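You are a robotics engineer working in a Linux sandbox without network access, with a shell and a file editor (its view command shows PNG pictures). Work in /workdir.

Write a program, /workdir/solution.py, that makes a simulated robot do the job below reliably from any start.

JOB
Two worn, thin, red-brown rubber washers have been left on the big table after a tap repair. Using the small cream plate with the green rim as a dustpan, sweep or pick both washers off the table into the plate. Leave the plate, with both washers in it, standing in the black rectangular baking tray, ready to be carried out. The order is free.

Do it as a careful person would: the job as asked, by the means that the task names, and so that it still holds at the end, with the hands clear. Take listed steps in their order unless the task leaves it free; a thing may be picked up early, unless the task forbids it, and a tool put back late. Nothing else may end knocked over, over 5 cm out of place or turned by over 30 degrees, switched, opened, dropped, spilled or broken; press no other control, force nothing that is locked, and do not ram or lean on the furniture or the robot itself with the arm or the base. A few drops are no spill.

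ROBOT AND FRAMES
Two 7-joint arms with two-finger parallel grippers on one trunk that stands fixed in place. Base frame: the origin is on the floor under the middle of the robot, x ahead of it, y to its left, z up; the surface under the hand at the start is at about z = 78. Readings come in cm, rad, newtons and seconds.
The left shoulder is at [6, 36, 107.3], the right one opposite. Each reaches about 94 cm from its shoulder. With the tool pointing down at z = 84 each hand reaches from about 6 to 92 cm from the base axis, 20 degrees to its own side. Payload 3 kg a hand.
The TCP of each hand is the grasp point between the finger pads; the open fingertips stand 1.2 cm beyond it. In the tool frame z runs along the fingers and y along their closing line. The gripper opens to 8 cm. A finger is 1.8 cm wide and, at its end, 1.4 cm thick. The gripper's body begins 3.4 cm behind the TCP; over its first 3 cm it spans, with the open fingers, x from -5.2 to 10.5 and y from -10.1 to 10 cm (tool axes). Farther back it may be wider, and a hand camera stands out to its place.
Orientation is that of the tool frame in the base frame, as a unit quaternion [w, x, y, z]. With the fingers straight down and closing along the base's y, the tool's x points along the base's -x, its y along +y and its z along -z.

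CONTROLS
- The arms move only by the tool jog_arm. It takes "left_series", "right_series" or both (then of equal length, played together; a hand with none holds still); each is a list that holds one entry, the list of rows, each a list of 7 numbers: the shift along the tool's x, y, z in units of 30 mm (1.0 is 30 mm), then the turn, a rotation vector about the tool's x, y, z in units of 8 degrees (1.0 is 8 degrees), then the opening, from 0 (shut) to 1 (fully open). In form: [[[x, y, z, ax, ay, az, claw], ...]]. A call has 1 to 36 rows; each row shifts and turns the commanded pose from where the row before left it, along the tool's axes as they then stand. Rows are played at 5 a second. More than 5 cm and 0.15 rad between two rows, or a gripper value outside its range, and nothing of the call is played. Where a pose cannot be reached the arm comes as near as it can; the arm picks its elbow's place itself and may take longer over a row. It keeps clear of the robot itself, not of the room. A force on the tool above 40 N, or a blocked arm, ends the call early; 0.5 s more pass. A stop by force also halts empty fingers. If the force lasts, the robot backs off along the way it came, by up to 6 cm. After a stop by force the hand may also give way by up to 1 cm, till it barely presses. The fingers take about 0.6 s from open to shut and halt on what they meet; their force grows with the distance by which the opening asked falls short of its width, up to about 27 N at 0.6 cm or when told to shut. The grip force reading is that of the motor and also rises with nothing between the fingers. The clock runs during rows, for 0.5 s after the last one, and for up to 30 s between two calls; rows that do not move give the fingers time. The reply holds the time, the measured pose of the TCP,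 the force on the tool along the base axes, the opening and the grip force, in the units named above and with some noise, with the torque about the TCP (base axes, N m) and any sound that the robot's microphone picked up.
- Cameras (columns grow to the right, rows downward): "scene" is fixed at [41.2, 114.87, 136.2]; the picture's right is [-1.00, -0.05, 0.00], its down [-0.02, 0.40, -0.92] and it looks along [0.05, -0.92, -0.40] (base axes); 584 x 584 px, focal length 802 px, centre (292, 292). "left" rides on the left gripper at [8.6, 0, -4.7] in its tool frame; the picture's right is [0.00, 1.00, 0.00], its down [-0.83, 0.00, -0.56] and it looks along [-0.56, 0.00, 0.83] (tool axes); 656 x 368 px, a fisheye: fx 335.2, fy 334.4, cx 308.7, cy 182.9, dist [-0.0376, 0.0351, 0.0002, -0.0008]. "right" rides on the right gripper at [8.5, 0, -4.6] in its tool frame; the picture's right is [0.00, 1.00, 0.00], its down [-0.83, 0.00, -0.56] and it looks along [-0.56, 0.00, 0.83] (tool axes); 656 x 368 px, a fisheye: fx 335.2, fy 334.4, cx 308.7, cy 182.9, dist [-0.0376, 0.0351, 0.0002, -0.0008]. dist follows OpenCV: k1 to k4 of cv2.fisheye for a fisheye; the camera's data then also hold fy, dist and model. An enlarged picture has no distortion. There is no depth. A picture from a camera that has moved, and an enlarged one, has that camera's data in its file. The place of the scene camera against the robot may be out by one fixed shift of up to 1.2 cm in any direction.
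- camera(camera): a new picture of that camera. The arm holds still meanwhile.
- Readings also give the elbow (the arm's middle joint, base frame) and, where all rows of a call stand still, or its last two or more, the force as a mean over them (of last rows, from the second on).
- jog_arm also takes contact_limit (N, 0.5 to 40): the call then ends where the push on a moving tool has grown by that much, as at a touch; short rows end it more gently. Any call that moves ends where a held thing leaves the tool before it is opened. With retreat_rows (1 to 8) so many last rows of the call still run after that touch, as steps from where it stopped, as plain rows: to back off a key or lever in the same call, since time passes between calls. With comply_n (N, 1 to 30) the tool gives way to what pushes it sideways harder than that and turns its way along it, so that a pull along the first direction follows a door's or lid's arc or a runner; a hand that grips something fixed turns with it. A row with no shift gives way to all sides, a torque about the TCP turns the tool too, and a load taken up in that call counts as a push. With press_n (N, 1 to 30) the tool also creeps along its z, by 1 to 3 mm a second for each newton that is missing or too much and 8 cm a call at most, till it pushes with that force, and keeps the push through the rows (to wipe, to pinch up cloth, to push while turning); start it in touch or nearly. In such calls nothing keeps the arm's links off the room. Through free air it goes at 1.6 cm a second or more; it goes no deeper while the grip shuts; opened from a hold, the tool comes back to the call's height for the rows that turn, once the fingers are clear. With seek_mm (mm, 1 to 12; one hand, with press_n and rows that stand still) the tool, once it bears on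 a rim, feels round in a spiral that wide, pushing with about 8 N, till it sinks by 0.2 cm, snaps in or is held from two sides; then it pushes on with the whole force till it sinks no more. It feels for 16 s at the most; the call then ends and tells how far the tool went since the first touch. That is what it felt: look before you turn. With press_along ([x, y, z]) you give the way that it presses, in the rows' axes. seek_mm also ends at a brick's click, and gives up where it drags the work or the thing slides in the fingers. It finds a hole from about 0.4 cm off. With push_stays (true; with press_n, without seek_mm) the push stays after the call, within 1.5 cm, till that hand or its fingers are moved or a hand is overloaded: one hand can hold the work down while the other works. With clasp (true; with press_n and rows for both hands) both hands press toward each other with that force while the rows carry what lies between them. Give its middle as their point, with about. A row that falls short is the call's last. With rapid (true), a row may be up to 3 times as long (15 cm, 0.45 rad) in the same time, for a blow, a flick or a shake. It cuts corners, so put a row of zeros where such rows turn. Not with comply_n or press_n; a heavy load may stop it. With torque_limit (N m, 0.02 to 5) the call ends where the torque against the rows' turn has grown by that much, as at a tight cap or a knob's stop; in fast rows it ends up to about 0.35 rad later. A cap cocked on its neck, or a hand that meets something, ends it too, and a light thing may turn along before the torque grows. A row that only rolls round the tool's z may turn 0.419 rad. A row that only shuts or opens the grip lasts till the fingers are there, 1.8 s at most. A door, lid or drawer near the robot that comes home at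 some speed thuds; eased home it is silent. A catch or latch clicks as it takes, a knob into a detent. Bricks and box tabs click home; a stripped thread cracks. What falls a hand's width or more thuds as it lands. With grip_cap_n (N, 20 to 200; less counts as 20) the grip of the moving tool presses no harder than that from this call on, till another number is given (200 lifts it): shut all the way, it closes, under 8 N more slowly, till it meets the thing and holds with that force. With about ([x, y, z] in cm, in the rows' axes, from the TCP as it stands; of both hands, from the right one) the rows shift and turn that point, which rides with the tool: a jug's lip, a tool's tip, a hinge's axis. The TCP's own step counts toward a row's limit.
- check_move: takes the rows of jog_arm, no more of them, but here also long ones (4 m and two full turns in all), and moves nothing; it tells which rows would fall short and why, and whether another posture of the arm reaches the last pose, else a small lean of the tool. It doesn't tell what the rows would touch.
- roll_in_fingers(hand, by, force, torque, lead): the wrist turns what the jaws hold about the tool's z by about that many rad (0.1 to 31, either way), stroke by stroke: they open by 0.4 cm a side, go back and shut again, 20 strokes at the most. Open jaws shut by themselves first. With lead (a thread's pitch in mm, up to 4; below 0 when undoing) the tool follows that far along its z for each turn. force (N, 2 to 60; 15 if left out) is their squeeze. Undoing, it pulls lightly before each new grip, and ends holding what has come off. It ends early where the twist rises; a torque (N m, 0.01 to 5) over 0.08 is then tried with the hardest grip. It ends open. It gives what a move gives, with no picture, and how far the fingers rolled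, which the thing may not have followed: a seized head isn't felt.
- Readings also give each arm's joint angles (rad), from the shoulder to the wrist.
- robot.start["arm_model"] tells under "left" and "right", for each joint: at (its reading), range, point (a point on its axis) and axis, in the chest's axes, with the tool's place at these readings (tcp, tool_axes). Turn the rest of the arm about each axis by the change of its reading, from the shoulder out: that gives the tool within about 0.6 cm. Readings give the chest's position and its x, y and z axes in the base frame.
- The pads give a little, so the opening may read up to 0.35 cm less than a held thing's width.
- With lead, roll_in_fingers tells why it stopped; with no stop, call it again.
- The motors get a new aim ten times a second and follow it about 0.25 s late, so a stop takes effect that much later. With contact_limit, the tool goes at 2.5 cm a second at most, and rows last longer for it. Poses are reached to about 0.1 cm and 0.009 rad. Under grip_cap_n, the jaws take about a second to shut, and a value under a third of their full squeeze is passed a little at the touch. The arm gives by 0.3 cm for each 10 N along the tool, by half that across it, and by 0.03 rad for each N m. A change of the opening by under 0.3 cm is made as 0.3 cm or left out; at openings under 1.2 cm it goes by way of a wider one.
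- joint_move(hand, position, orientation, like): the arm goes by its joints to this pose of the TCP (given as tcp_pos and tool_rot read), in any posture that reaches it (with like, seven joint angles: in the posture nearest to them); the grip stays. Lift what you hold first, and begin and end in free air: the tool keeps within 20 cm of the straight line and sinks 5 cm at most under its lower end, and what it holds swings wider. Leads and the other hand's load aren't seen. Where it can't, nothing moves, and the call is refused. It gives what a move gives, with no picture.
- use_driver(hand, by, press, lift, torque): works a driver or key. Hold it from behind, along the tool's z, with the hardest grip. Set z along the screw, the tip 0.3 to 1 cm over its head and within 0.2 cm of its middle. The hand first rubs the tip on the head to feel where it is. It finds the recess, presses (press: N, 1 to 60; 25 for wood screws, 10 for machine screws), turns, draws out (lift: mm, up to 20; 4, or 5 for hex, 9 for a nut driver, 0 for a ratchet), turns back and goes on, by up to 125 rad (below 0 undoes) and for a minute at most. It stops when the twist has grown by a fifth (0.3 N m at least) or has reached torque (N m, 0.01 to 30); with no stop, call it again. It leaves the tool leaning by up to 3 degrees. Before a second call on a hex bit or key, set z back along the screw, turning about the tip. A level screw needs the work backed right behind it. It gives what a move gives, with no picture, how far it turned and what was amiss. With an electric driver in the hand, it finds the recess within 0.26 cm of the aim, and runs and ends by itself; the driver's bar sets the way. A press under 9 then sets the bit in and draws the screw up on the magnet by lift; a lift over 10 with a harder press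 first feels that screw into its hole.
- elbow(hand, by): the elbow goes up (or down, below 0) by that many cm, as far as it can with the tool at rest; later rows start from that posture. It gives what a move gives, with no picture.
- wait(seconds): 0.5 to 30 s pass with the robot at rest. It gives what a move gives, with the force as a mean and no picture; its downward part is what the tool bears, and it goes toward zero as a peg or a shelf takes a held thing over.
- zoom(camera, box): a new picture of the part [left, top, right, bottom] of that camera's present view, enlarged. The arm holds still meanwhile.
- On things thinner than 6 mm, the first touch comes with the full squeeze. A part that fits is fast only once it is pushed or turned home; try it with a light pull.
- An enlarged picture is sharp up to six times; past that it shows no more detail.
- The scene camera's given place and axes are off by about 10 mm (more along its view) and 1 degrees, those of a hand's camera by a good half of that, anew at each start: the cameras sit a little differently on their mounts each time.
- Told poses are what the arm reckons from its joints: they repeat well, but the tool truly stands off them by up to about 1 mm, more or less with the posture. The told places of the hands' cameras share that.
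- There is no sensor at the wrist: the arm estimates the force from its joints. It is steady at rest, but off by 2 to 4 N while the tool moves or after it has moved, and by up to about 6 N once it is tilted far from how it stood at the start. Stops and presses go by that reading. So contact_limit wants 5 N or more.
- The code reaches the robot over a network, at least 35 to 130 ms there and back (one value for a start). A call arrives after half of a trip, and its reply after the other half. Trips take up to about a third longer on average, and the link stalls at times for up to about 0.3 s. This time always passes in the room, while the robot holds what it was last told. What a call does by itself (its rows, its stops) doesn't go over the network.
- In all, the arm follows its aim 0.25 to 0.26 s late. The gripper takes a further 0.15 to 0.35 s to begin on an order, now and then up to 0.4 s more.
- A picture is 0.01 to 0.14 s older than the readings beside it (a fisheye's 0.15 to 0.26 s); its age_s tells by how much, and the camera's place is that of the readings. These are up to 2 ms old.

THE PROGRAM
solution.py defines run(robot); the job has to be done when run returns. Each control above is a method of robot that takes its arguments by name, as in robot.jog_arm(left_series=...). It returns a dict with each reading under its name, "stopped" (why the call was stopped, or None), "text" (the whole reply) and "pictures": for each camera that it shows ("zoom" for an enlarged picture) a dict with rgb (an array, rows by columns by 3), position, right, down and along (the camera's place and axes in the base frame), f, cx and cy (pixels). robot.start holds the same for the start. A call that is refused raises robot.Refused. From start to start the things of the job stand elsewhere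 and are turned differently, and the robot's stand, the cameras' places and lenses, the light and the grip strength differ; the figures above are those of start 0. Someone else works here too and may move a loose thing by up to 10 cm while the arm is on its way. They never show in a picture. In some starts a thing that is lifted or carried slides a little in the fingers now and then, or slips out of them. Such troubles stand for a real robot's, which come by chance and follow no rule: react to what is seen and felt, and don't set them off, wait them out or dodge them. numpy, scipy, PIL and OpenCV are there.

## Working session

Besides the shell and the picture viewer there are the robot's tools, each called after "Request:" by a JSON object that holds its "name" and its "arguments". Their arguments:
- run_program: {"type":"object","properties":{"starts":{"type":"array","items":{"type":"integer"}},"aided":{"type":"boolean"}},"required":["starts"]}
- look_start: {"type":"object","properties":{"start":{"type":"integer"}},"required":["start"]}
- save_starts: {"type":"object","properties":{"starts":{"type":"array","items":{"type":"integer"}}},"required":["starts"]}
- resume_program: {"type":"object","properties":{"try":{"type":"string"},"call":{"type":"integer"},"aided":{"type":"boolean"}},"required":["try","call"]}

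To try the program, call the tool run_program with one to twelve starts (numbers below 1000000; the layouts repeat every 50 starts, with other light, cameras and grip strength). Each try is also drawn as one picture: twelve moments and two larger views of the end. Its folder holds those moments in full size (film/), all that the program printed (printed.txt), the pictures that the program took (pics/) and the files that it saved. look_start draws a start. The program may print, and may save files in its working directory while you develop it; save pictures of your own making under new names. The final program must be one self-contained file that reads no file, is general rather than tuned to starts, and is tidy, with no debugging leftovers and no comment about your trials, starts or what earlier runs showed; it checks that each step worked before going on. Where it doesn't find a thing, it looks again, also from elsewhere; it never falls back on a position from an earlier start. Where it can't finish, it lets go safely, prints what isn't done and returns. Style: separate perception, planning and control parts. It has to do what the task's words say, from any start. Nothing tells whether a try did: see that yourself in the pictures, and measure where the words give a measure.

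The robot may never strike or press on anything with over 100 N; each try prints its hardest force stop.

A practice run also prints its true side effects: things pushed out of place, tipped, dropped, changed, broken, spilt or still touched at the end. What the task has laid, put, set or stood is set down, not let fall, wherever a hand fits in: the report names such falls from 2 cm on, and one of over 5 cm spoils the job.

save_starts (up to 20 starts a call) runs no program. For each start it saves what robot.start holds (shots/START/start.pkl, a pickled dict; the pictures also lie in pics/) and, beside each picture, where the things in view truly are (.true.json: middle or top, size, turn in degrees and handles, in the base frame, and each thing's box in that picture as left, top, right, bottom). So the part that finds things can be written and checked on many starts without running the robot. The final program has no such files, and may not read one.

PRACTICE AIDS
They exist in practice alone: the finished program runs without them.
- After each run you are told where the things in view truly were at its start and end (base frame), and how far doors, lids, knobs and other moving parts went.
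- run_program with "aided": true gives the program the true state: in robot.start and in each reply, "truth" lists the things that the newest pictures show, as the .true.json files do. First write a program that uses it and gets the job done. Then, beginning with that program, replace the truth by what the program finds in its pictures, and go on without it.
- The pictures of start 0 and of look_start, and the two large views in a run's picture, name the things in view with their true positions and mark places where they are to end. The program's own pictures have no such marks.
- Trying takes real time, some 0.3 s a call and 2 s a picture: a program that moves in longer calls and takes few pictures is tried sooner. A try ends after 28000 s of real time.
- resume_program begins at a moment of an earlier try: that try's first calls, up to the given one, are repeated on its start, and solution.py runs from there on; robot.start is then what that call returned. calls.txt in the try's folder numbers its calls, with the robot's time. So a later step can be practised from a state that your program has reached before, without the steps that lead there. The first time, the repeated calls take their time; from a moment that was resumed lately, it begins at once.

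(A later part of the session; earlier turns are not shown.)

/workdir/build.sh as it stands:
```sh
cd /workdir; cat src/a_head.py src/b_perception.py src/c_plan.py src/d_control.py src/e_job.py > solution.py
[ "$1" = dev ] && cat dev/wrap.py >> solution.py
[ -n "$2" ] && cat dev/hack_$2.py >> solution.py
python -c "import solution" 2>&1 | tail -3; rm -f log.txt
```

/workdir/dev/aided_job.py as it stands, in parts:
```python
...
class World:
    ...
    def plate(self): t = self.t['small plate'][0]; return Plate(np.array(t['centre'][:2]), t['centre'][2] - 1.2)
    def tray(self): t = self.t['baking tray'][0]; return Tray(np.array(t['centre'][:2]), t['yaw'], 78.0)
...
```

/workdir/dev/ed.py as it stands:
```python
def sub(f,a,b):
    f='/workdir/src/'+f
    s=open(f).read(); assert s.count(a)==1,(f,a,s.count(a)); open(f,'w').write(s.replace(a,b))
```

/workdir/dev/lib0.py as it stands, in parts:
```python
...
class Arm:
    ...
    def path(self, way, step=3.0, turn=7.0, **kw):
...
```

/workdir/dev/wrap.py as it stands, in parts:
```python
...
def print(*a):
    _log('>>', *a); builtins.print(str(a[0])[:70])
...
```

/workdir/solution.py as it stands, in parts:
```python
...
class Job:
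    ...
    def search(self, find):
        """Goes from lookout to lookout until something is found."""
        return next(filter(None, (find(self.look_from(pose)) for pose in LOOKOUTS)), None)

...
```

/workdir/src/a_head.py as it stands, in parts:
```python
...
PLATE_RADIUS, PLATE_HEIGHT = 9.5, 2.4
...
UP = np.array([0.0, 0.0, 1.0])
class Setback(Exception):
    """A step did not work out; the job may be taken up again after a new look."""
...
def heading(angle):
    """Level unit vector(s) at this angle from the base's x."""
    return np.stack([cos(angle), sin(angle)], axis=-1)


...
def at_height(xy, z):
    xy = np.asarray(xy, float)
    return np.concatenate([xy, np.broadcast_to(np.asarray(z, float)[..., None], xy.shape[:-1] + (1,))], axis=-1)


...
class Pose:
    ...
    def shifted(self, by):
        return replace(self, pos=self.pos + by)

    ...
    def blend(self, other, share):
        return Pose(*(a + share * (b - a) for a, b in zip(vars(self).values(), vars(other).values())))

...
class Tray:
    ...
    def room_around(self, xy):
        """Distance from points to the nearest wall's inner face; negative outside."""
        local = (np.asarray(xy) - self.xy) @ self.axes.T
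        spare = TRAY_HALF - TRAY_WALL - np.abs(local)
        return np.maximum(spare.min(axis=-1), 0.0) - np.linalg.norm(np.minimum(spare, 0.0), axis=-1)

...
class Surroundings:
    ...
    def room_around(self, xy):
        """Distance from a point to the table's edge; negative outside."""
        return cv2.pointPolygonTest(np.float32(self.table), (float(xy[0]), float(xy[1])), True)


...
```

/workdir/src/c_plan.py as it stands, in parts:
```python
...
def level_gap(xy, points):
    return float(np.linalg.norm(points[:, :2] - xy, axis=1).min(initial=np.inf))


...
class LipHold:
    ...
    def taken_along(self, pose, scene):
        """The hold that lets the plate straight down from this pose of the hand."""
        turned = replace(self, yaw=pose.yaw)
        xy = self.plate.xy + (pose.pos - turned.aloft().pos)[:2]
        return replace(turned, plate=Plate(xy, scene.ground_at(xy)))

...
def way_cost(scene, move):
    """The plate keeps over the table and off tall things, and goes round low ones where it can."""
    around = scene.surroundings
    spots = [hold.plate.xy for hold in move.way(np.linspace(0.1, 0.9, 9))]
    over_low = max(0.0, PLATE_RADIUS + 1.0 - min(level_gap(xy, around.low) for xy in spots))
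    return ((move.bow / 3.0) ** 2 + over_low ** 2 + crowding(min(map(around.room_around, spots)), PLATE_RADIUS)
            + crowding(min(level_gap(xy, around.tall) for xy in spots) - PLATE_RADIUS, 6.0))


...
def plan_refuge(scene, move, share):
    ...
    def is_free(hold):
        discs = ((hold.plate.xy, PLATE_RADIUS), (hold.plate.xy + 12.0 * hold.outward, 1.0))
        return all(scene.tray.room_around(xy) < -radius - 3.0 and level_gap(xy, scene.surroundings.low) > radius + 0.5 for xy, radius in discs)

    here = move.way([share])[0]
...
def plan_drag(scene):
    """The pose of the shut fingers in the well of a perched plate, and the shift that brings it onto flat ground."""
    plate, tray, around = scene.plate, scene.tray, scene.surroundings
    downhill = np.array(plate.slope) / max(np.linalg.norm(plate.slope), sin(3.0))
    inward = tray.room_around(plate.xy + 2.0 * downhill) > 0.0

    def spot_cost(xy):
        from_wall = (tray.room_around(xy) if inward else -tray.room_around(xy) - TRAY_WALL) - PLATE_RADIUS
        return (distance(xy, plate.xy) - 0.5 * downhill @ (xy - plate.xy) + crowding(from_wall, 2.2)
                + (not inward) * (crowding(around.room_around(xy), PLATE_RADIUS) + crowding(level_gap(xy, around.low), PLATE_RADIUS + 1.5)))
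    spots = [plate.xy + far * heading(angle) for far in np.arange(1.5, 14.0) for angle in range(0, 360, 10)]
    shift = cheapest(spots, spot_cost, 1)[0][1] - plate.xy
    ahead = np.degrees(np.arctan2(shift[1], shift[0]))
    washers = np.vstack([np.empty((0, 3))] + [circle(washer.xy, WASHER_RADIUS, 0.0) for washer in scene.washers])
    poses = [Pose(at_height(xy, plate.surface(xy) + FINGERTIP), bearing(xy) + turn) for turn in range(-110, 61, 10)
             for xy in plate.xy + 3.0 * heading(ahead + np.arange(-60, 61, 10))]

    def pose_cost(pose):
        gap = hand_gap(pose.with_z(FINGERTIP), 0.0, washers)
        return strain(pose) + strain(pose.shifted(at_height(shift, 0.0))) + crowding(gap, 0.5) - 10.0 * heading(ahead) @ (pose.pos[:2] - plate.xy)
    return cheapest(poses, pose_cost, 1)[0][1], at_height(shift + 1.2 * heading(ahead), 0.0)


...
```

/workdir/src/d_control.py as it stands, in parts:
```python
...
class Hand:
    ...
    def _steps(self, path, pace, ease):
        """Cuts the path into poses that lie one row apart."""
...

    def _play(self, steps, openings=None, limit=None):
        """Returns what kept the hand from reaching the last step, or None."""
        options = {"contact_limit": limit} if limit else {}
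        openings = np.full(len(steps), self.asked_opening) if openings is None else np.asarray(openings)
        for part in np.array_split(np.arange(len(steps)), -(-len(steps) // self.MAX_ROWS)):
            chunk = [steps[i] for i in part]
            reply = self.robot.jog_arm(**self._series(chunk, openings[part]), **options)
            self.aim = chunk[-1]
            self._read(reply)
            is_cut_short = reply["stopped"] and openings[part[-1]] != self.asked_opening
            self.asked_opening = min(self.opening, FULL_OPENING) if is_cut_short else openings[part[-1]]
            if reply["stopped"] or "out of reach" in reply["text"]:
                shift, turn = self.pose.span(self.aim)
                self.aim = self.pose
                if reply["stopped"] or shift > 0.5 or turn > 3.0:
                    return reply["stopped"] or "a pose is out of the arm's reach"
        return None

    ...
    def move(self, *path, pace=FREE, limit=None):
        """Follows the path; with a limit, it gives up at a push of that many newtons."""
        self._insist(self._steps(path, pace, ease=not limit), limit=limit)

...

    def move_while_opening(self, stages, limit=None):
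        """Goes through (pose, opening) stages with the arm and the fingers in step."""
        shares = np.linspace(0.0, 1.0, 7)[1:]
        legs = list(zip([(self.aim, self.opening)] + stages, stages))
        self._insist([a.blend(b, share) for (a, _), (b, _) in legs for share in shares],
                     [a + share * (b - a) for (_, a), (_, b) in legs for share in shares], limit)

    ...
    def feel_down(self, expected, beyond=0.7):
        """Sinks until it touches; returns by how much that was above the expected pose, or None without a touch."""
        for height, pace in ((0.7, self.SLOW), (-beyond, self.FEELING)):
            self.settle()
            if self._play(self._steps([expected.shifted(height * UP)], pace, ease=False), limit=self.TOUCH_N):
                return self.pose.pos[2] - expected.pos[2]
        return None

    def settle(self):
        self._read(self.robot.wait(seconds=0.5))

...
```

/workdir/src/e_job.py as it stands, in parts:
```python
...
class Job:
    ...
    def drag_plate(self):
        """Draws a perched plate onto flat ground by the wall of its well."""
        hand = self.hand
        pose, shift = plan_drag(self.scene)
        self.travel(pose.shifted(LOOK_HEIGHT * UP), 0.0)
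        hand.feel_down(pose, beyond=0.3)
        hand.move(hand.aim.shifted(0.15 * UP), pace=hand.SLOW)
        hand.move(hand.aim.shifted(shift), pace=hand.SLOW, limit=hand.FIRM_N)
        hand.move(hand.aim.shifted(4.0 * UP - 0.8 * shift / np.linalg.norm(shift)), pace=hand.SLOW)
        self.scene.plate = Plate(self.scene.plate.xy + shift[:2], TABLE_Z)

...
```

View /workdir/dev/t.png

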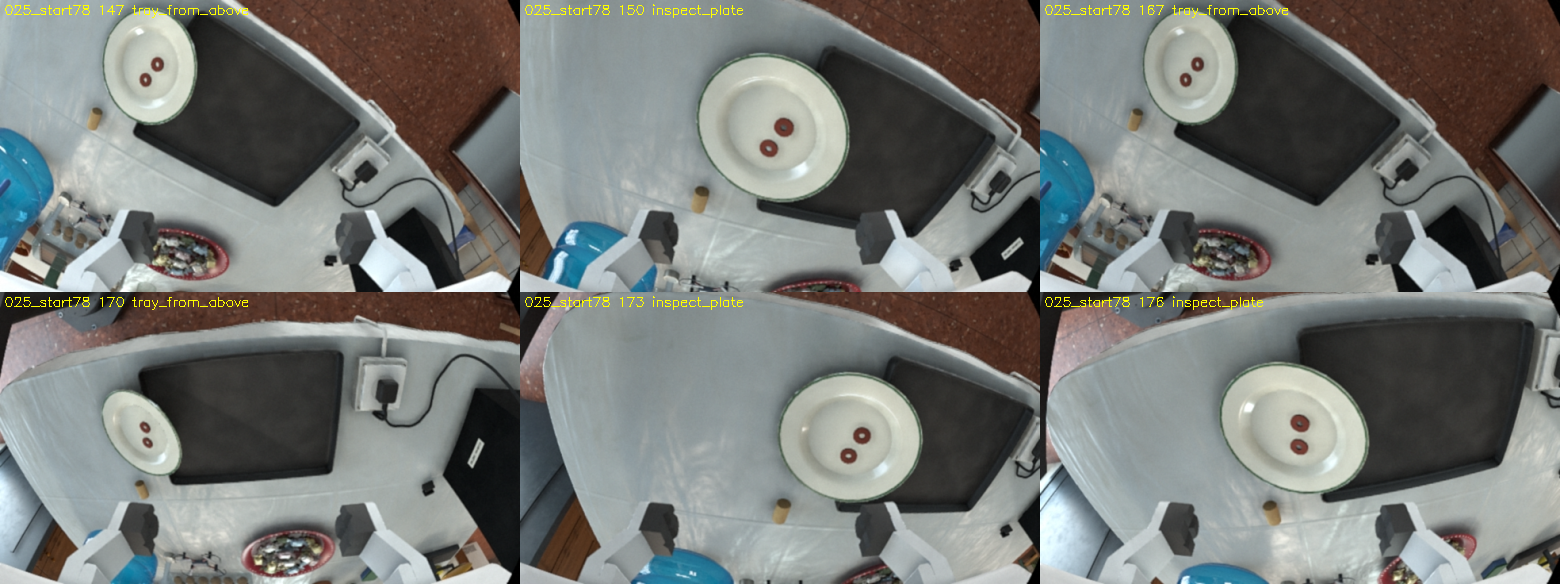

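```bash
cd /workdir; cp -r src src_024; cat > /tmp/e.py <<'EOF'
import sys; sys.path.insert(0,'dev')
from ed import sub
sub('d_control.py','''    def _play(self, steps, openings=None, limit=None):
        """Returns what kept the hand from reaching the last step, or None."""
        options = {"contact_limit": limit} if limit else {}
''','''    def _play(self, steps, openings=None, limit=None, **options):
        """Returns what kept the hand from reaching the last step, or None."""
        if limit:
            options["contact_limit"] = limit
''')
sub('d_control.py','''    def move_while_opening(''','''    def drag(self, shift):
        """Shifts the hand as far as it gets with the fingertips pressed on what is under them."""
        self._play(self._steps([self.aim.shifted(shift)], self.SLOW, ease=False), limit=self.FIRM_N, press_n=self.TOUCH_N)
        self.aim = replace(self.aim, pos=self.pose.pos)

    def move_while_opening(''')
sub('e_job.py','''        hand.feel_down(pose, beyond=0.3)
        hand.move(hand.aim.shifted(0.15 * UP), pace=hand.SLOW)
        hand.move(hand.aim.shifted(shift), pace=hand.SLOW, limit=hand.FIRM_N)
        hand.move(hand.aim.shifted(4.0 * UP - 0.8 * shift / np.linalg.norm(shift)), pace=hand.SLOW)
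''','''        if hand.feel_down(pose) is None:
            raise Setback("the plate is not where it was")
        hand.drag(shift)
        hand.move(hand.aim.shifted(4.0 * UP - 0.8 * shift / np.linalg.norm(shift)), pace=hand.SLOW)
''')
sub('e_job.py','"""Draws a perched plate onto flat ground by the wall of its well."""','"""Draws a perched plate onto flat ground with the fingertips in its well."""')
sub('c_plan.py','at_height(shift + 1.2 * heading(ahead), 0.0)','at_height(shift + 0.6 * heading(ahead), 0.0)')
sub('c_plan.py','over_low = max(0.0, PLATE_RADIUS + 1.0 -','over_low = max(0.0, PLATE_RADIUS + 2.5 -')
sub('c_plan.py','''        discs = ((hold.plate.xy, PLATE_RADIUS), (hold.plate.xy + 12.0 * hold.outward, 1.0))
        return all(scene.tray.room_around(xy) < -radius - 3.0 and level_gap(xy, scene.surroundings.low) > radius + 0.5 for xy, radius in discs)
''','''        discs = ((hold.plate.xy, PLATE_RADIUS), (hold.plate.xy + 12.0 * hold.outward, 1.0))
        return all(min(-scene.tray.room_around(xy) - 3.0, level_gap(xy, scene.surroundings.low) - 2.0) > radius for xy, radius in discs)
''')
EOF
python /tmp/e.py
cat > dev/hack_slip.py <<'EOF'

# ---- hack: the plate is let go near the tray's wall on the first carry
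_n = dict(n=0)
_cp = Job.carry_plate
def _cp2(self, move):
    hand = self.hand
    if _n['n'] == 0:
        rng = np.random.default_rng(int(self.robot.start['left_tcp_pos'][0] * 100))
        at = rng.uniform(-9.0, 7.0)
        fw = hand.feel_way
        def fw2(*path):
            hold = move.pickup.taken_along(path[-1], self.scene)
            room = self.scene.tray.room_around(hold.plate.xy)
            if _n['n'] == 0 and room > at and len(path) == 1:
                for s in np.linspace(0, 1, 20):
                    here = hand.aim.blend(path[-1], s)
                    hold = move.pickup.taken_along(here, self.scene)
                    if self.scene.tray.room_around(hold.plate.xy) > at: break
                ok = fw(here)
                _n['n'] = 1
                print(f"hack slip at room {at:.1f}")
                out = at_height(hold.outward, 0.0)
                hand._play([here, here.shifted(1.5 * out), here.shifted(3.0 * out), here.shifted(4.0 * out), here.shifted(4.0 * out)], [6.0] * 5)
                hand._play(hand._steps([here.shifted(4.0 * out + 3.0 * UP)], hand.SLOW, False))
                hand._play([hand.aim], [0.0]); hand.settle()
                hand._play(hand._steps([here.shifted(3.0 * UP), here], hand.SLOW, False), limit=8.0)
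                return ok
            return fw(*path)
        hand.feel_way = fw2
    try: _cp(self, move)
    finally: hand.__dict__.pop('feel_way', None)
Job.carry_plate = _cp2
EOF
sh build.sh dev slip
cat > /tmp/s.py <<'EOF'
import sys; sys.path.insert(0,'dev')
from data import *
import inspect, data
print(inspect.getsource(data))
EOF
python /tmp/s.py
```

```text
import pickle, glob, cv2, numpy as np
def load(run):
    L = pickle.load(open(f'{run}/log.pkl', 'rb'))
    for e in L:
        e['pic']['rgb'] = cv2.imdecode(e['pic']['rgb'], cv2.IMREAD_COLOR)
    return L
def sheet(imgs, out, cols=3, w=520, labels=None):
    ims = []
    for i, im in enumerate(imgs):
        if im.ndim == 2: im = np.dstack([im] * 3)
        im = cv2.resize(np.clip(im, 0, 255).astype(np.uint8), (w, int(round(w * imgs[0].shape[0] / imgs[0].shape[1]))), interpolation=cv2.INTER_AREA)
        if labels: cv2.putText(im, str(labels[i]), (4, 14), 0, 0.45, (255, 255, 0), 1)
        ims.append(im)
    while len(ims) % cols: ims.append(np.zeros_like(ims[0]))
    cv2.imwrite(out, np.vstack([np.hstack(ims[i:i + cols]) for i in range(0, len(ims), cols)])[:, :, ::-1])
OLD = sorted(r for r in glob.glob('runs/00[89]_*'))
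```

Request:
{"name": "run_program", "arguments": {"starts": [78,103,104,105,106,107], "aided": true}}

```text
start 78: the program ran to its end; ended at 364 s after 229 calls; force stops 0; side effects: none; picture: runs/026_start78/film.png
truly, at the start (base frame, cm): tap washer middle [65.1, 6.2, 78.1], turned 162.0 degrees; small plate middle [45.7, -4.8, 79.2], turned 98.0 degrees; tap washer middle [64.8, -1.9, 78.1], turned -40.0 degrees; baking tray middle [74.7, 27.5, 79.2], turned -134.0 degrees; cork middle [69.2, -5.6, 79.2], turned 45.0 degrees; empty carboy middle [76.0, -36.4, 103.0], turned 103.0 degrees; disc player plug middle [88.8, 45.6, 81.2], turned 45.0 degrees; glass stopper middle [89.5, -29.0, 84.7], turned 45.0 degrees
truly, at the end (base frame, cm): tap washer middle [77.6, 26.9, 79.0], turned -130.0 degrees; small plate middle [75.1, 27.5, 79.6], turned 104.0 degrees; tap washer middle [75.5, 29.9, 79.0], turned -44.0 degrees; baking tray middle [74.9, 27.6, 79.2], turned -134.0 degrees; disc player plug middle [88.8, 45.6, 81.2], turned 45.0 degrees; cork middle [69.2, -5.6, 79.2], turned 45.0 degrees; disc player cord middle [97.5, 54.4, 89.5]; key ring with tags middle [38.5, -79.0, 135.8], turned to -0.0 degrees (shut -200.0, open 200.0)
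truly, parts that move: key ring with tags turns from -200 (shut) to 200 (open) degrees: -0 at the start, -0 to -0 on the way, -0 at the end
hack slip at room -4.8
Setback: the plate slipped out of the fingers.
Done: the plate stands in the tray with both washers in it.

start 103: the program ran to its end; ended at 376 s after 230 calls; force stops 0; side effects: none; picture: runs/026_start103/film.png
truly, at the start (base frame, cm): tap washer middle [59.1, 3.5, 78.1], turned -56.0 degrees; small plate middle [37.5, -18.9, 79.2], turned -28.0 degrees; tap washer middle [47.2, 13.4, 78.1], turned -137.0 degrees; baking tray middle [81.2, 12.6, 79.2], turned -122.0 degrees; cork middle [65.7, -9.1, 79.2], turned 45.0 degrees; empty carboy middle [72.4, -40.0, 103.0], turned 103.0 degrees; glass stopper middle [86.0, -32.5, 84.7], turned 45.0 degrees
truly, at the end (base frame, cm): tap washer middle [82.0, 15.6, 79.0], turned -4.0 degrees; small plate middle [81.2, 12.9, 79.6], turned -11.0 degrees; tap washer middle [84.2, 12.4, 79.0], turned -147.0 degrees; baking tray middle [81.2, 12.6, 79.2], turned -122.0 degrees; cork middle [65.7, -9.1, 79.2], turned 45.0 degrees; disc player plug middle [85.2, 42.1, 81.2], turned 45.0 degrees; wrapped sweet middle [102.3, -4.7, 80.8], turned -97.0 degrees; wrapped sweet middle [106.3, 1.8, 80.8], turned -147.0 degrees; wrapped sweet middle [103.9, -1.2, 79.2], turned -122.0 degrees; wrapped sweet middle [106.4, -3.1, 82.4], turned -143.0 degrees; wrapped sweet middle [107.0, -2.6, 80.8], turned -125.0 degrees; disc player cord middle [94.0, 50.9, 89.5]; wrapped sweet middle [103.1, -8.4, 79.2], turned -73.0 degrees; wrapped sweet middle [107.4, -2.1, 79.2], turned -134.0 degrees; wrapped sweet middle [110.1, 2.7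, 79.2], turned -172.0 degrees
hack slip at room -7.7
Setback: the plate slipped out of the fingers.
Done: the plate stands in the tray with both washers in it.

start 104: the program ran to its end; ended at 432 s after 267 calls; force stops 0; side effects: none; picture: runs/026_start104/film.png
truly, at the start (base frame, cm): tap washer middle [59.2, 8.3, 78.1], turned -107.0 degrees; small plate middle [35.3, -12.9, 79.2], turned 138.0 degrees; tap washer middle [57.1, 3.2, 78.1], turned 49.0 degrees; baking tray middle [80.3, 18.0, 79.2], turned -41.0 degrees; empty carboy middle [72.4, -40.0, 103.0], turned 103.0 degrees; cork middle [65.7, -9.1, 79.2], turned 45.0 degrees; glass stopper middle [86.0, -32.5, 84.7], turned 45.0 degrees
truly, at the end (base frame, cm): tap washer middle [82.5, 14.2, 79.0], turned -125.0 degrees; small plate middle [80.3, 18.2, 79.6], turned -94.0 degrees; tap washer middle [84.6, 18.9, 79.0], turned 131.0 degrees; baking tray middle [80.3, 18.0, 79.2], turned -41.0 degrees; disc player plug middle [85.2, 42.1, 81.2], turned 45.0 degrees; cork middle [65.7, -9.1, 79.2], turned 45.0 degrees; disc player cord middle [94.0, 50.9, 89.5]; wrapped sweet middle [106.3, 1.8, 80.8], turned -147.0 degrees; wrapped sweet middle [102.3, -4.7, 80.8], turned -97.0 degrees; wrapped sweet middle [103.9, -1.2, 79.2], turned -122.0 degrees; wrapped sweet middle [106.4, -3.1, 82.4], turned -143.0 degrees
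Setback: stopped in row 22 (left hand): the held thing left the tool; 
hack slip at room 0.6
Setback: the plate slipped out of the fingers.
Done: the plate stands in the tray with both washers in it.

start 105: the program ran to its end; ended at 388 s after 235 calls; force stops 0; side effects: none; picture: runs/026_start105/film.png
truly, at the start (base frame, cm): tap washer middle [60.5, 2.7, 78.1], turned -141.0 degrees; small plate middle [39.9, -14.9, 79.2], turned 172.0 degrees; tap washer middle [45.7, 2.0, 78.1], turned 126.0 degrees; baking tray middle [84.1, 9.2, 79.2], turned -139.0 degrees; empty carboy middle [72.4, -40.0, 103.0], turned 103.0 degrees; cork middle [65.7, -9.1, 79.2], turned 45.0 degrees; disc player plug middle [85.2, 42.1, 81.2], turned 45.0 degrees; glass stopper middle [86.0, -32.5, 84.7], turned 45.0 degrees
truly, at the end (base frame, cm): tap washer middle [86.3, 12.8, 79.0], turned -114.0 degrees; small plate middle [84.0, 9.7, 79.6], turned -163.0 degrees; tap washer middle [88.6, 9.9, 79.0], turned 150.0 degrees; baking tray middle [84.0, 9.2, 79.2], turned -139.0 degrees; cork middle [65.7, -9.1, 79.2], turned 45.0 degrees; disc player plug middle [85.2, 42.1, 81.2], turned 45.0 degrees; wrapped sweet middle [102.3, -4.7, 80.8], turned -97.0 degrees; wrapped sweet middle [106.3, 1.8, 80.8], turned -147.0 degrees; wrapped sweet middle [103.9, -1.2, 79.2], turned -122.0 degrees; wrapped sweet middle [106.4, -3.1, 82.4], turned -143.0 degrees; wrapped sweet middle [107.0, -2.7, 80.8], turned -125.0 degrees; wrapped sweet middle [103.1, -8.5, 79.2], turned -73.0 degrees; wrapped sweet middle [107.4, -2.1, 79.2], turned -134.0 degrees; wrapped sweet middle [110.1, 2.7, 79.2], turned -172.0 degrees; wrapped sweet middle [104.8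, -11.9, 80.8], turned -43.0 degrees; wrapped sweet middle [111.0, -5.7, 82.4], turned -129.0 degrees
hack slip at room -4.4
Setback: the plate slipped out of the fingers.
Done: the plate stands in the tray with both washers in it.

start 106: the program ran to its end; ended at 285 s after 179 calls; force stops 0; side effects: none; picture: runs/026_start106/film.png
truly, at the start (base frame, cm): tap washer middle [66.5, -3.8, 78.1], turned -124.0 degrees; small plate middle [44.3, -10.3, 79.2], turned -41.0 degrees; tap washer middle [58.8, 1.7, 78.1], turned -40.0 degrees; baking tray middle [84.1, 14.5, 79.2], turned -45.0 degrees; empty carboy middle [72.4, -40.0, 103.0], turned 103.0 degrees; cork middle [65.7, -9.1, 79.2], turned 45.0 degrees; glass stopper middle [86.0, -32.5, 84.7], turned 45.0 degrees; toy drone middle [94.3, -27.1, 79.5], turned 49.0 degrees
truly, at the end (base frame, cm): tap washer middle [86.3, 18.1, 79.0], turned -92.0 degrees; small plate middle [81.8, 17.0, 79.6], turned -38.0 degrees; tap washer middle [82.9, 19.2, 79.0], turned -55.0 degrees; baking tray middle [84.1, 14.5, 79.2], turned -45.0 degrees; disc player plug middle [85.2, 42.1, 81.2], turned 45.0 degrees; cork middle [65.7, -9.1, 79.2], turned 45.0 degrees; disc player cord middle [94.0, 50.9, 89.5]; wrapped sweet middle [106.3, 1.8, 80.8], turned -147.0 degrees; wrapped sweet middle [102.3, -4.7, 80.8], turned -97.0 degrees; wrapped sweet middle [103.9, -1.2, 79.2], turned -122.0 degrees; wrapped sweet middle [106.4, -3.1, 82.4], turned -143.0 degrees; wrapped sweet middle [107.0, -2.7, 80.8], turned -125.0 degrees; wrapped sweet middle [107.4, -2.1, 79.2], turned -134.0 degrees; wrapped sweet middle [110.1, 2.7, 79.2], turned -172.0 degrees
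hack slip at room -0.4
Setback: the plate slipped out of the fingers.
Done: the plate stands in the tray with both washers in it.

start 107: the program ran to its end; ended at 371 s after 228 calls; force stops 0; side effects: none; picture: runs/026_start107/film.png
truly, at the start (base frame, cm): tap washer middle [60.6, 3.9, 78.1], turned 57.0 degrees; small plate middle [38.6, -21.6, 79.2], turned -83.0 degrees; tap washer middle [57.9, -7.6, 78.1], turned -93.0 degrees; baking tray middle [78.1, 17.7, 79.2], turned 142.0 degrees; empty carboy middle [72.4, -40.0, 103.0], turned 103.0 degrees; cork middle [65.7, -9.1, 79.2], turned 45.0 degrees; glass stopper middle [86.0, -32.5, 84.7], turned 45.0 degrees; disc player plug middle [85.2, 42.1, 81.2], turned 45.0 degrees
truly, at the end (base frame, cm): tap washer middle [80.1, 15.7, 79.0], turned 115.0 degrees; small plate middle [77.0, 18.9, 79.6], turned -23.0 degrees; tap washer middle [77.3, 14.3, 79.0], turned -40.0 degrees; baking tray middle [78.1, 17.7, 79.2], turned 142.0 degrees; disc player plug middle [85.2, 42.1, 81.2], turned 45.0 degrees; cork middle [65.7, -9.1, 79.2], turned 45.0 degrees; disc player cord middle [94.0, 50.9, 89.5]
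Setback: the plate has slid in the fingers.
hack slip at room 5.1
Setback: the plate slipped out of the fingers.
Done: the plate stands in the tray with both washers in it.
```

```bash
cd /workdir; python dev/brief.py 026; for s in 78 103 104 105 106 107; do echo == $s; grep "fw2 .*plate(\|drag_plate/feel_down.*!!\|drag_plate/drag\|do_next_part/drag_plate/move" runs/026_start$s/log.txt | cut -c1-250 | sed 's/q\[[^]]*\]//; s/do_next_part.//; s/stopped in row//; s/(left hand): the force on the tool changed by as much.*//'; done
```

```text
026_start78 hack slip at room -4.8; SB:the plate slipped out of the fingers.; Done: the plate stands in the tray with both was
026_start103 hack slip at room -7.7; SB:the plate slipped out of the fingers.; Done: the plate stands in the tray with both was
026_start104 !43:fetch_washer:the held thing left the tool; th; SB:r22 the held thing left the tool; the command; hack slip at room 0.6; SB:the plate slipped out of the fingers.; Done: the plate stands in the tray with both was
026_start105 hack slip at room -4.4; SB:the plate slipped out of the fingers.; Done: the plate stands in the tray with both was
026_start106 hack slip at room -0.4; SB:the plate slipped out of the fingers.; Done: the plate stands in the tray with both was
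026_start107 SB:the plate has slid in the fingers.; hack slip at room 5.1; SB:the plate slipped out of the fingers.; Done: the plate stands in the tray with both was
== 78
134 move_plate/carry_plate/fw2 t210 p[53.2, 5.7, 86.7] w6.0 F[1, 0, 1]  plate(61.4,12.1,80.7)/17 washer(63.6,11.2,80.4)/17 washer(61.5,14.2,80.6)/17 
164 drag_plate/feel_down t256 p[59.6, 10.0, 80.8] w0.0 F[-2, 0, 2]   !!  7 
165 drag_plate/drag t261 p[53.3, 2.3, 80.5] w0.0 F[3, 3, 6]  plate(56.5,6.2,79.2)/0 washer(58.6,5.2,78.6)/0 washer(56.5,8.2,78.6)/0 
166 drag_plate/move t265 p[53.8, 2.9, 84.3] w0.0 F[-1, 0, -1]  plate(56.5,6.1,79.2)/0 washer(58.5,5.2,78.6)/0 washer(56.5,8.2,78.6)/0 
== 103
135 move_plate/carry_plate/fw2 t221 p[46.2, 0.0, 86.7] w6.01 F[0, 0, 0]  plate(55.1,1.0,79.7)/6 washer(55.7,3.6,79.4)/6 washer(57.9,0.2,79.2)/6 
136 move_plate/carry_plate/fw2 t223 p[46.2, -0.0, 89.5] w6.01 F[-1, -1, 0]  plate(55.0,1.0,79.7)/5 washer(55.7,3.6,79.3)/5 washer(57.8,0.2,79.3)/5 
162 drag_plate/feel_down t265 p[52.8, -0.4, 80.1] w0.0 F[0, 0, 2]  plate(55.0,1.1,79.7)/5 !!  12 
163 drag_plate/drag t268 p[48.4, -3.0, 79.7] w0.0 F[3, 0, 6]  plate(51.0,-1.3,79.2)/0 washer(51.7,1.2,78.6)/0 washer(53.8,-2.2,78.6)/0 
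164 drag_plate/move t272 p[49.0, -2.4, 83.5] w0.0 F[0, -1, 1]   
== 104
175 move_plate/carry_plate/fw2 t278 p[72.7, 20.4, 86.7] w5.98 F[2, -1, 2]  plate(67.7,8.7,80.9)/20 washer(63.5,7.6,79.0)/160 washer(68.0,6.5,79.8)/20 
202 drag_plate/feel_down t321 p[65.2, 10.1, 81.7] w0.0 F[2, 0, 0]  plate(67.7,8.6,80.9)/20 !!  6 
203 drag_plate/drag t327 p[55.5, 4.6, 79.7] w0.0 F[1, 2, 7]  plate(59.2,3.2,79.2)/0 washer(54.8,1.4,78.6)/180 washer(59.4,0.9,78.6)/0 
204 drag_plate/move t331 p[56.2, 5.0, 83.4] w0.0 F[2, 0, 0]  plate(59.1,3.2,79.2)/0 
== 105
140 move_plate/carry_plate/fw2 t227 p[52.1, 3.0, 86.7] w6.01 F[0, 0, 0]  plate(61.1,3.4,80.6)/16 washer(61.8,5.8,80.6)/16 washer(62.6,2.3,80.1)/16 
167 drag_plate/feel_down t271 p[58.8, 2.1, 80.8] w0.0 F[0, 0, 2]   !!  8 
168 drag_plate/drag t276 p[50.9, -2.6, 79.7] w0.0 F[1, 0, 5]  plate(53.8,-1.3,79.2)/0 tray(84.0,9.2,79.2)/0 washer(54.3,1.1,78.6)/0 washer(55.2,-2.4,78.6)/0 
169 drag_plate/move t280 p[51.6, -2.2, 83.5] w0.0 F[1, 1, -1]   
== 106
141 move_plate/carry_plate/fw2 t220 p[61.8, 7.4, 86.8] w6.04 F[0, 1, 0]  plate(71.8,11.2,81.2)/19 washer(76.0,11.8,79.5)/19 washer(72.6,13.0,80.0)/19 
168 drag_plate/feel_down t262 p[72.1, 13.8, 81.7] w0.0 F[1, 2, 0]  plate(71.8,11.2,81.2)/19 washer(76.1,11.7,79.5)/19 washer(72.7,13.0,80.0)/18 !!  6 (left hand): the force on the tool changed by as mu
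169 drag_plate/drag t269 p[82.4, 19.8, 80.4] w0.0 F[-2, -2, 7]  plate(81.8,17.0,79.6)/0 washer(86.3,18.1,79.0)/0 washer(83.0,19.1,79.0)/0 
170 drag_plate/move t272 p[81.8, 19.5, 84.0] w0.0 F[1, 0, -3]  washer(86.3,18.1,79.0)/0 washer(82.9,19.2,79.0)/0 
== 107
190 move_plate/carry_plate/fw2 t310 p[73.5, 22.9, 86.7] w6.0 F[-1, 1, 0]  plate(72.4,15.1,79.9)/4 washer(75.6,11.9,79.4)/4 washer(72.7,10.5,79.6)/4 
191 move_plate/carry_plate/fw2 t312 p[73.5, 22.8, 89.7] w6.0 F[-2, 0, -1]  plate(72.5,15.1,79.9)/4 washer(75.6,11.9,79.3)/4 washer(72.7,10.5,79.5)/4 
217 drag_plate/feel_down t351 p[74.5, 17.2, 80.4] w0.0 F[0, 0, 3]  plate(72.5,15.1,79.9)/3 washer(75.6,11.9,79.3)/3 washer(72.7,10.5,79.5)/3 !!  11 (left hand): the force on the tool changed by as muc
218 drag_plate/drag t355 p[79.1, 21.0, 80.2] w0.0 F[-2, -1, 4]  plate(77.0,18.9,79.6)/0 washer(80.1,15.7,79.0)/0 washer(77.3,14.3,79.0)/0 
219 drag_plate/move t359 p[78.6, 20.6, 83.8] w0.0 F[0, 0, 0]   
```

```bash
cd /workdir; sh build.sh; python - <<'EOF'
import ast,re,collections
src=open('solution.py').read()
tree=ast.parse(src)
words=collections.Counter(re.findall(r'[A-Za-z_]\w*',src))
names=set()
for n in ast.walk(tree):
    if isinstance(n,(ast.FunctionDef,ast.ClassDef)): names.add(n.name)
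    if isinstance(n,ast.Name) and isinstance(n.ctx,ast.Store): names.add(n.id)
    if isinstance(n,ast.arg): names.add(n.arg)
    if isinstance(n,ast.alias): names.add((n.asname or n.name))
    if isinstance(n,ast.Attribute) and isinstance(n.ctx,ast.Store): names.add(n.attr)
print('single-use:',[n for n in names if words[n]<2])
# unused locals/args per function
for f in ast.walk(tree):
    if isinstance(f,ast.FunctionDef):
        st={n.id for n in ast.walk(f) if isinstance(n,ast.Name) and isinstance(n.ctx,ast.Store)}|{a.arg for a in f.args.args}
        ld={n.id for n in ast.walk(f) if isinstance(n,ast.Name) and isinstance(n.ctx,ast.Load)}
        u=st-ld-{'_','self'}
        if u: print(f.name,u)
L=src.split('\n')
print(len(L), 'lines; >120:', sum(len(l)>120 for l in L))
for i,l in enumerate(L):
    if len(l)>120: print(i+1,len(l),l.strip())
print([l for l in L if re.search(r'truth|open\(|pickle|debug|TODO|start \d|trial',l)])
EOF
```

```text
single-use: []
1373 lines; >120: 26
27 122 PLATE_PROFILE = ((0.0, PLATE_FLOOR), (4.7, PLATE_FLOOR), (5.5, 1.0), (6.5, 1.6), (8.0, 2.0), (PLATE_RADIUS, PLATE_HEIGHT))
435 128 score = mean_under(ring(BAND_RADIUS - 0.5, BAND_RADIUS + 0.5, cell), ridge) * mean_under(ring(0.0, 8.5, cell), shades.cloth)
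474 131 plain = np.maximum(mean_under(around, shades.cloth) + 0.6 * mean_under(around, shades.black), mean_under(around, shades.black))
570 129 cloths = [max(found, key=cv2.contourArea) for shades in maps if (found := outlines(shades.cloth & (shades.red < 0.08), 4.0))]
620 127 points = [scene.surroundings.low] + [at_height(edge - inset * normal, TABLE_Z + TRAY_HEIGHT) for inset in (0.0, TRAY_WALL)]
621 132 points += [circle(washer.xy, WASHER_RADIUS, washer.base + WASHER_HEIGHT) for washer in scene.washers if washer not in leave_out]
674 123 return Pose(at_height(self.plate.xy + radius * self.outward, self.plate.base + height), self.yaw, self.side * tilt)
685 129 return self._pose(along * cos(roll) - above * sin(roll) - PLATE_FOOT_RADIUS, along * sin(roll) + above * cos(roll), tilt)
715 121 return Plate(xy, TABLE_Z + CARRY_HEIGHT + PLATE_FOOT_RADIUS * sin(roll), tuple(-np.radians(roll) * self.outward))
782 121 spots = [tray.xy + np.array(offset) @ tray.axes for offset in product((-4.5, -2.0, 0.0, 2.0, 4.5), (-0.8, 0.0, 0.8))]
787 125 room = crowding(tray.room_around(xy) - PLATE_RADIUS, 2.4) + crowding(tray.room_around(xy + 12.3 * hold.outward), 1.2)
820 136 return all(min(-scene.tray.room_around(xy) - 3.0, level_gap(xy, scene.surroundings.low) - 2.0) > radius for xy, radius in discs)
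838 140 + (not inward) * (crowding(around.room_around(xy), PLATE_RADIUS) + crowding(level_gap(xy, around.low), PLATE_RADIUS + 1.5)))
848 146 return strain(pose) + strain(pose.shifted(at_height(shift, 0.0))) + crowding(gap, 0.5) - 10.0 * heading(ahead) @ (pose.pos[:2] - plate.xy)
881 129 return strain(pose) + abs(pose.lean) + crowding(hand_gap(pose, WASHER_OPENING, points), 1.5) + tall_crowding(scene, pose)
886 121 """The cost and the pose that lays a held washer on a free part of the plate's floor, clear of this hold's finger."""
895 124 return strain(pose) + pose.lean + crowding(gap, 0.8) + tall_crowding(scene, pose) + 6.0 * level_gap(xy, wanted) ** 2
896 128 candidates = [(xy, pose) for xy in spots for pose in reaching_poses(at_height(xy, plate.base + PLATE_FLOOR), leans=(10.0,))]
977 123 for count in [int(max(a.span(b)[0] / stride, a.span(b)[1] / (2 * stride))) + 1] for i in range(count)]
980 122 return "fall short" not in self.robot.check_move(**self._series(steps, [self.asked_opening] * len(steps)))["text"]
992 122 self._play(self._steps([self.aim.shifted(shift)], self.SLOW, ease=False), limit=self.FIRM_N, press_n=self.TOUCH_N)
1055 126 return View(picture, self.hand.pose, self.hand.opening, np.zeros(6) if self.mount is None else self.mount, self.cloth)
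1111 132 scene.washers = [replace(washer, xy=washer.xy + shift) if scene.is_on_plate(washer) else washer for washer in scene.washers]
1134 122 scene.washers = [washer for washer in scene.washers if distance(washer.xy, scene.plate.xy) > PLATE_RADIUS]
1272 121 self.most_mismatch *= 2.0   # A sheen on the tray looks much the same and must not stop the job for good.
1289 123 hand.move_while_opening([stage for stage in stages if stage[1] > hand.asked_opening] + [last], hand.FIRM_N)
[]
```

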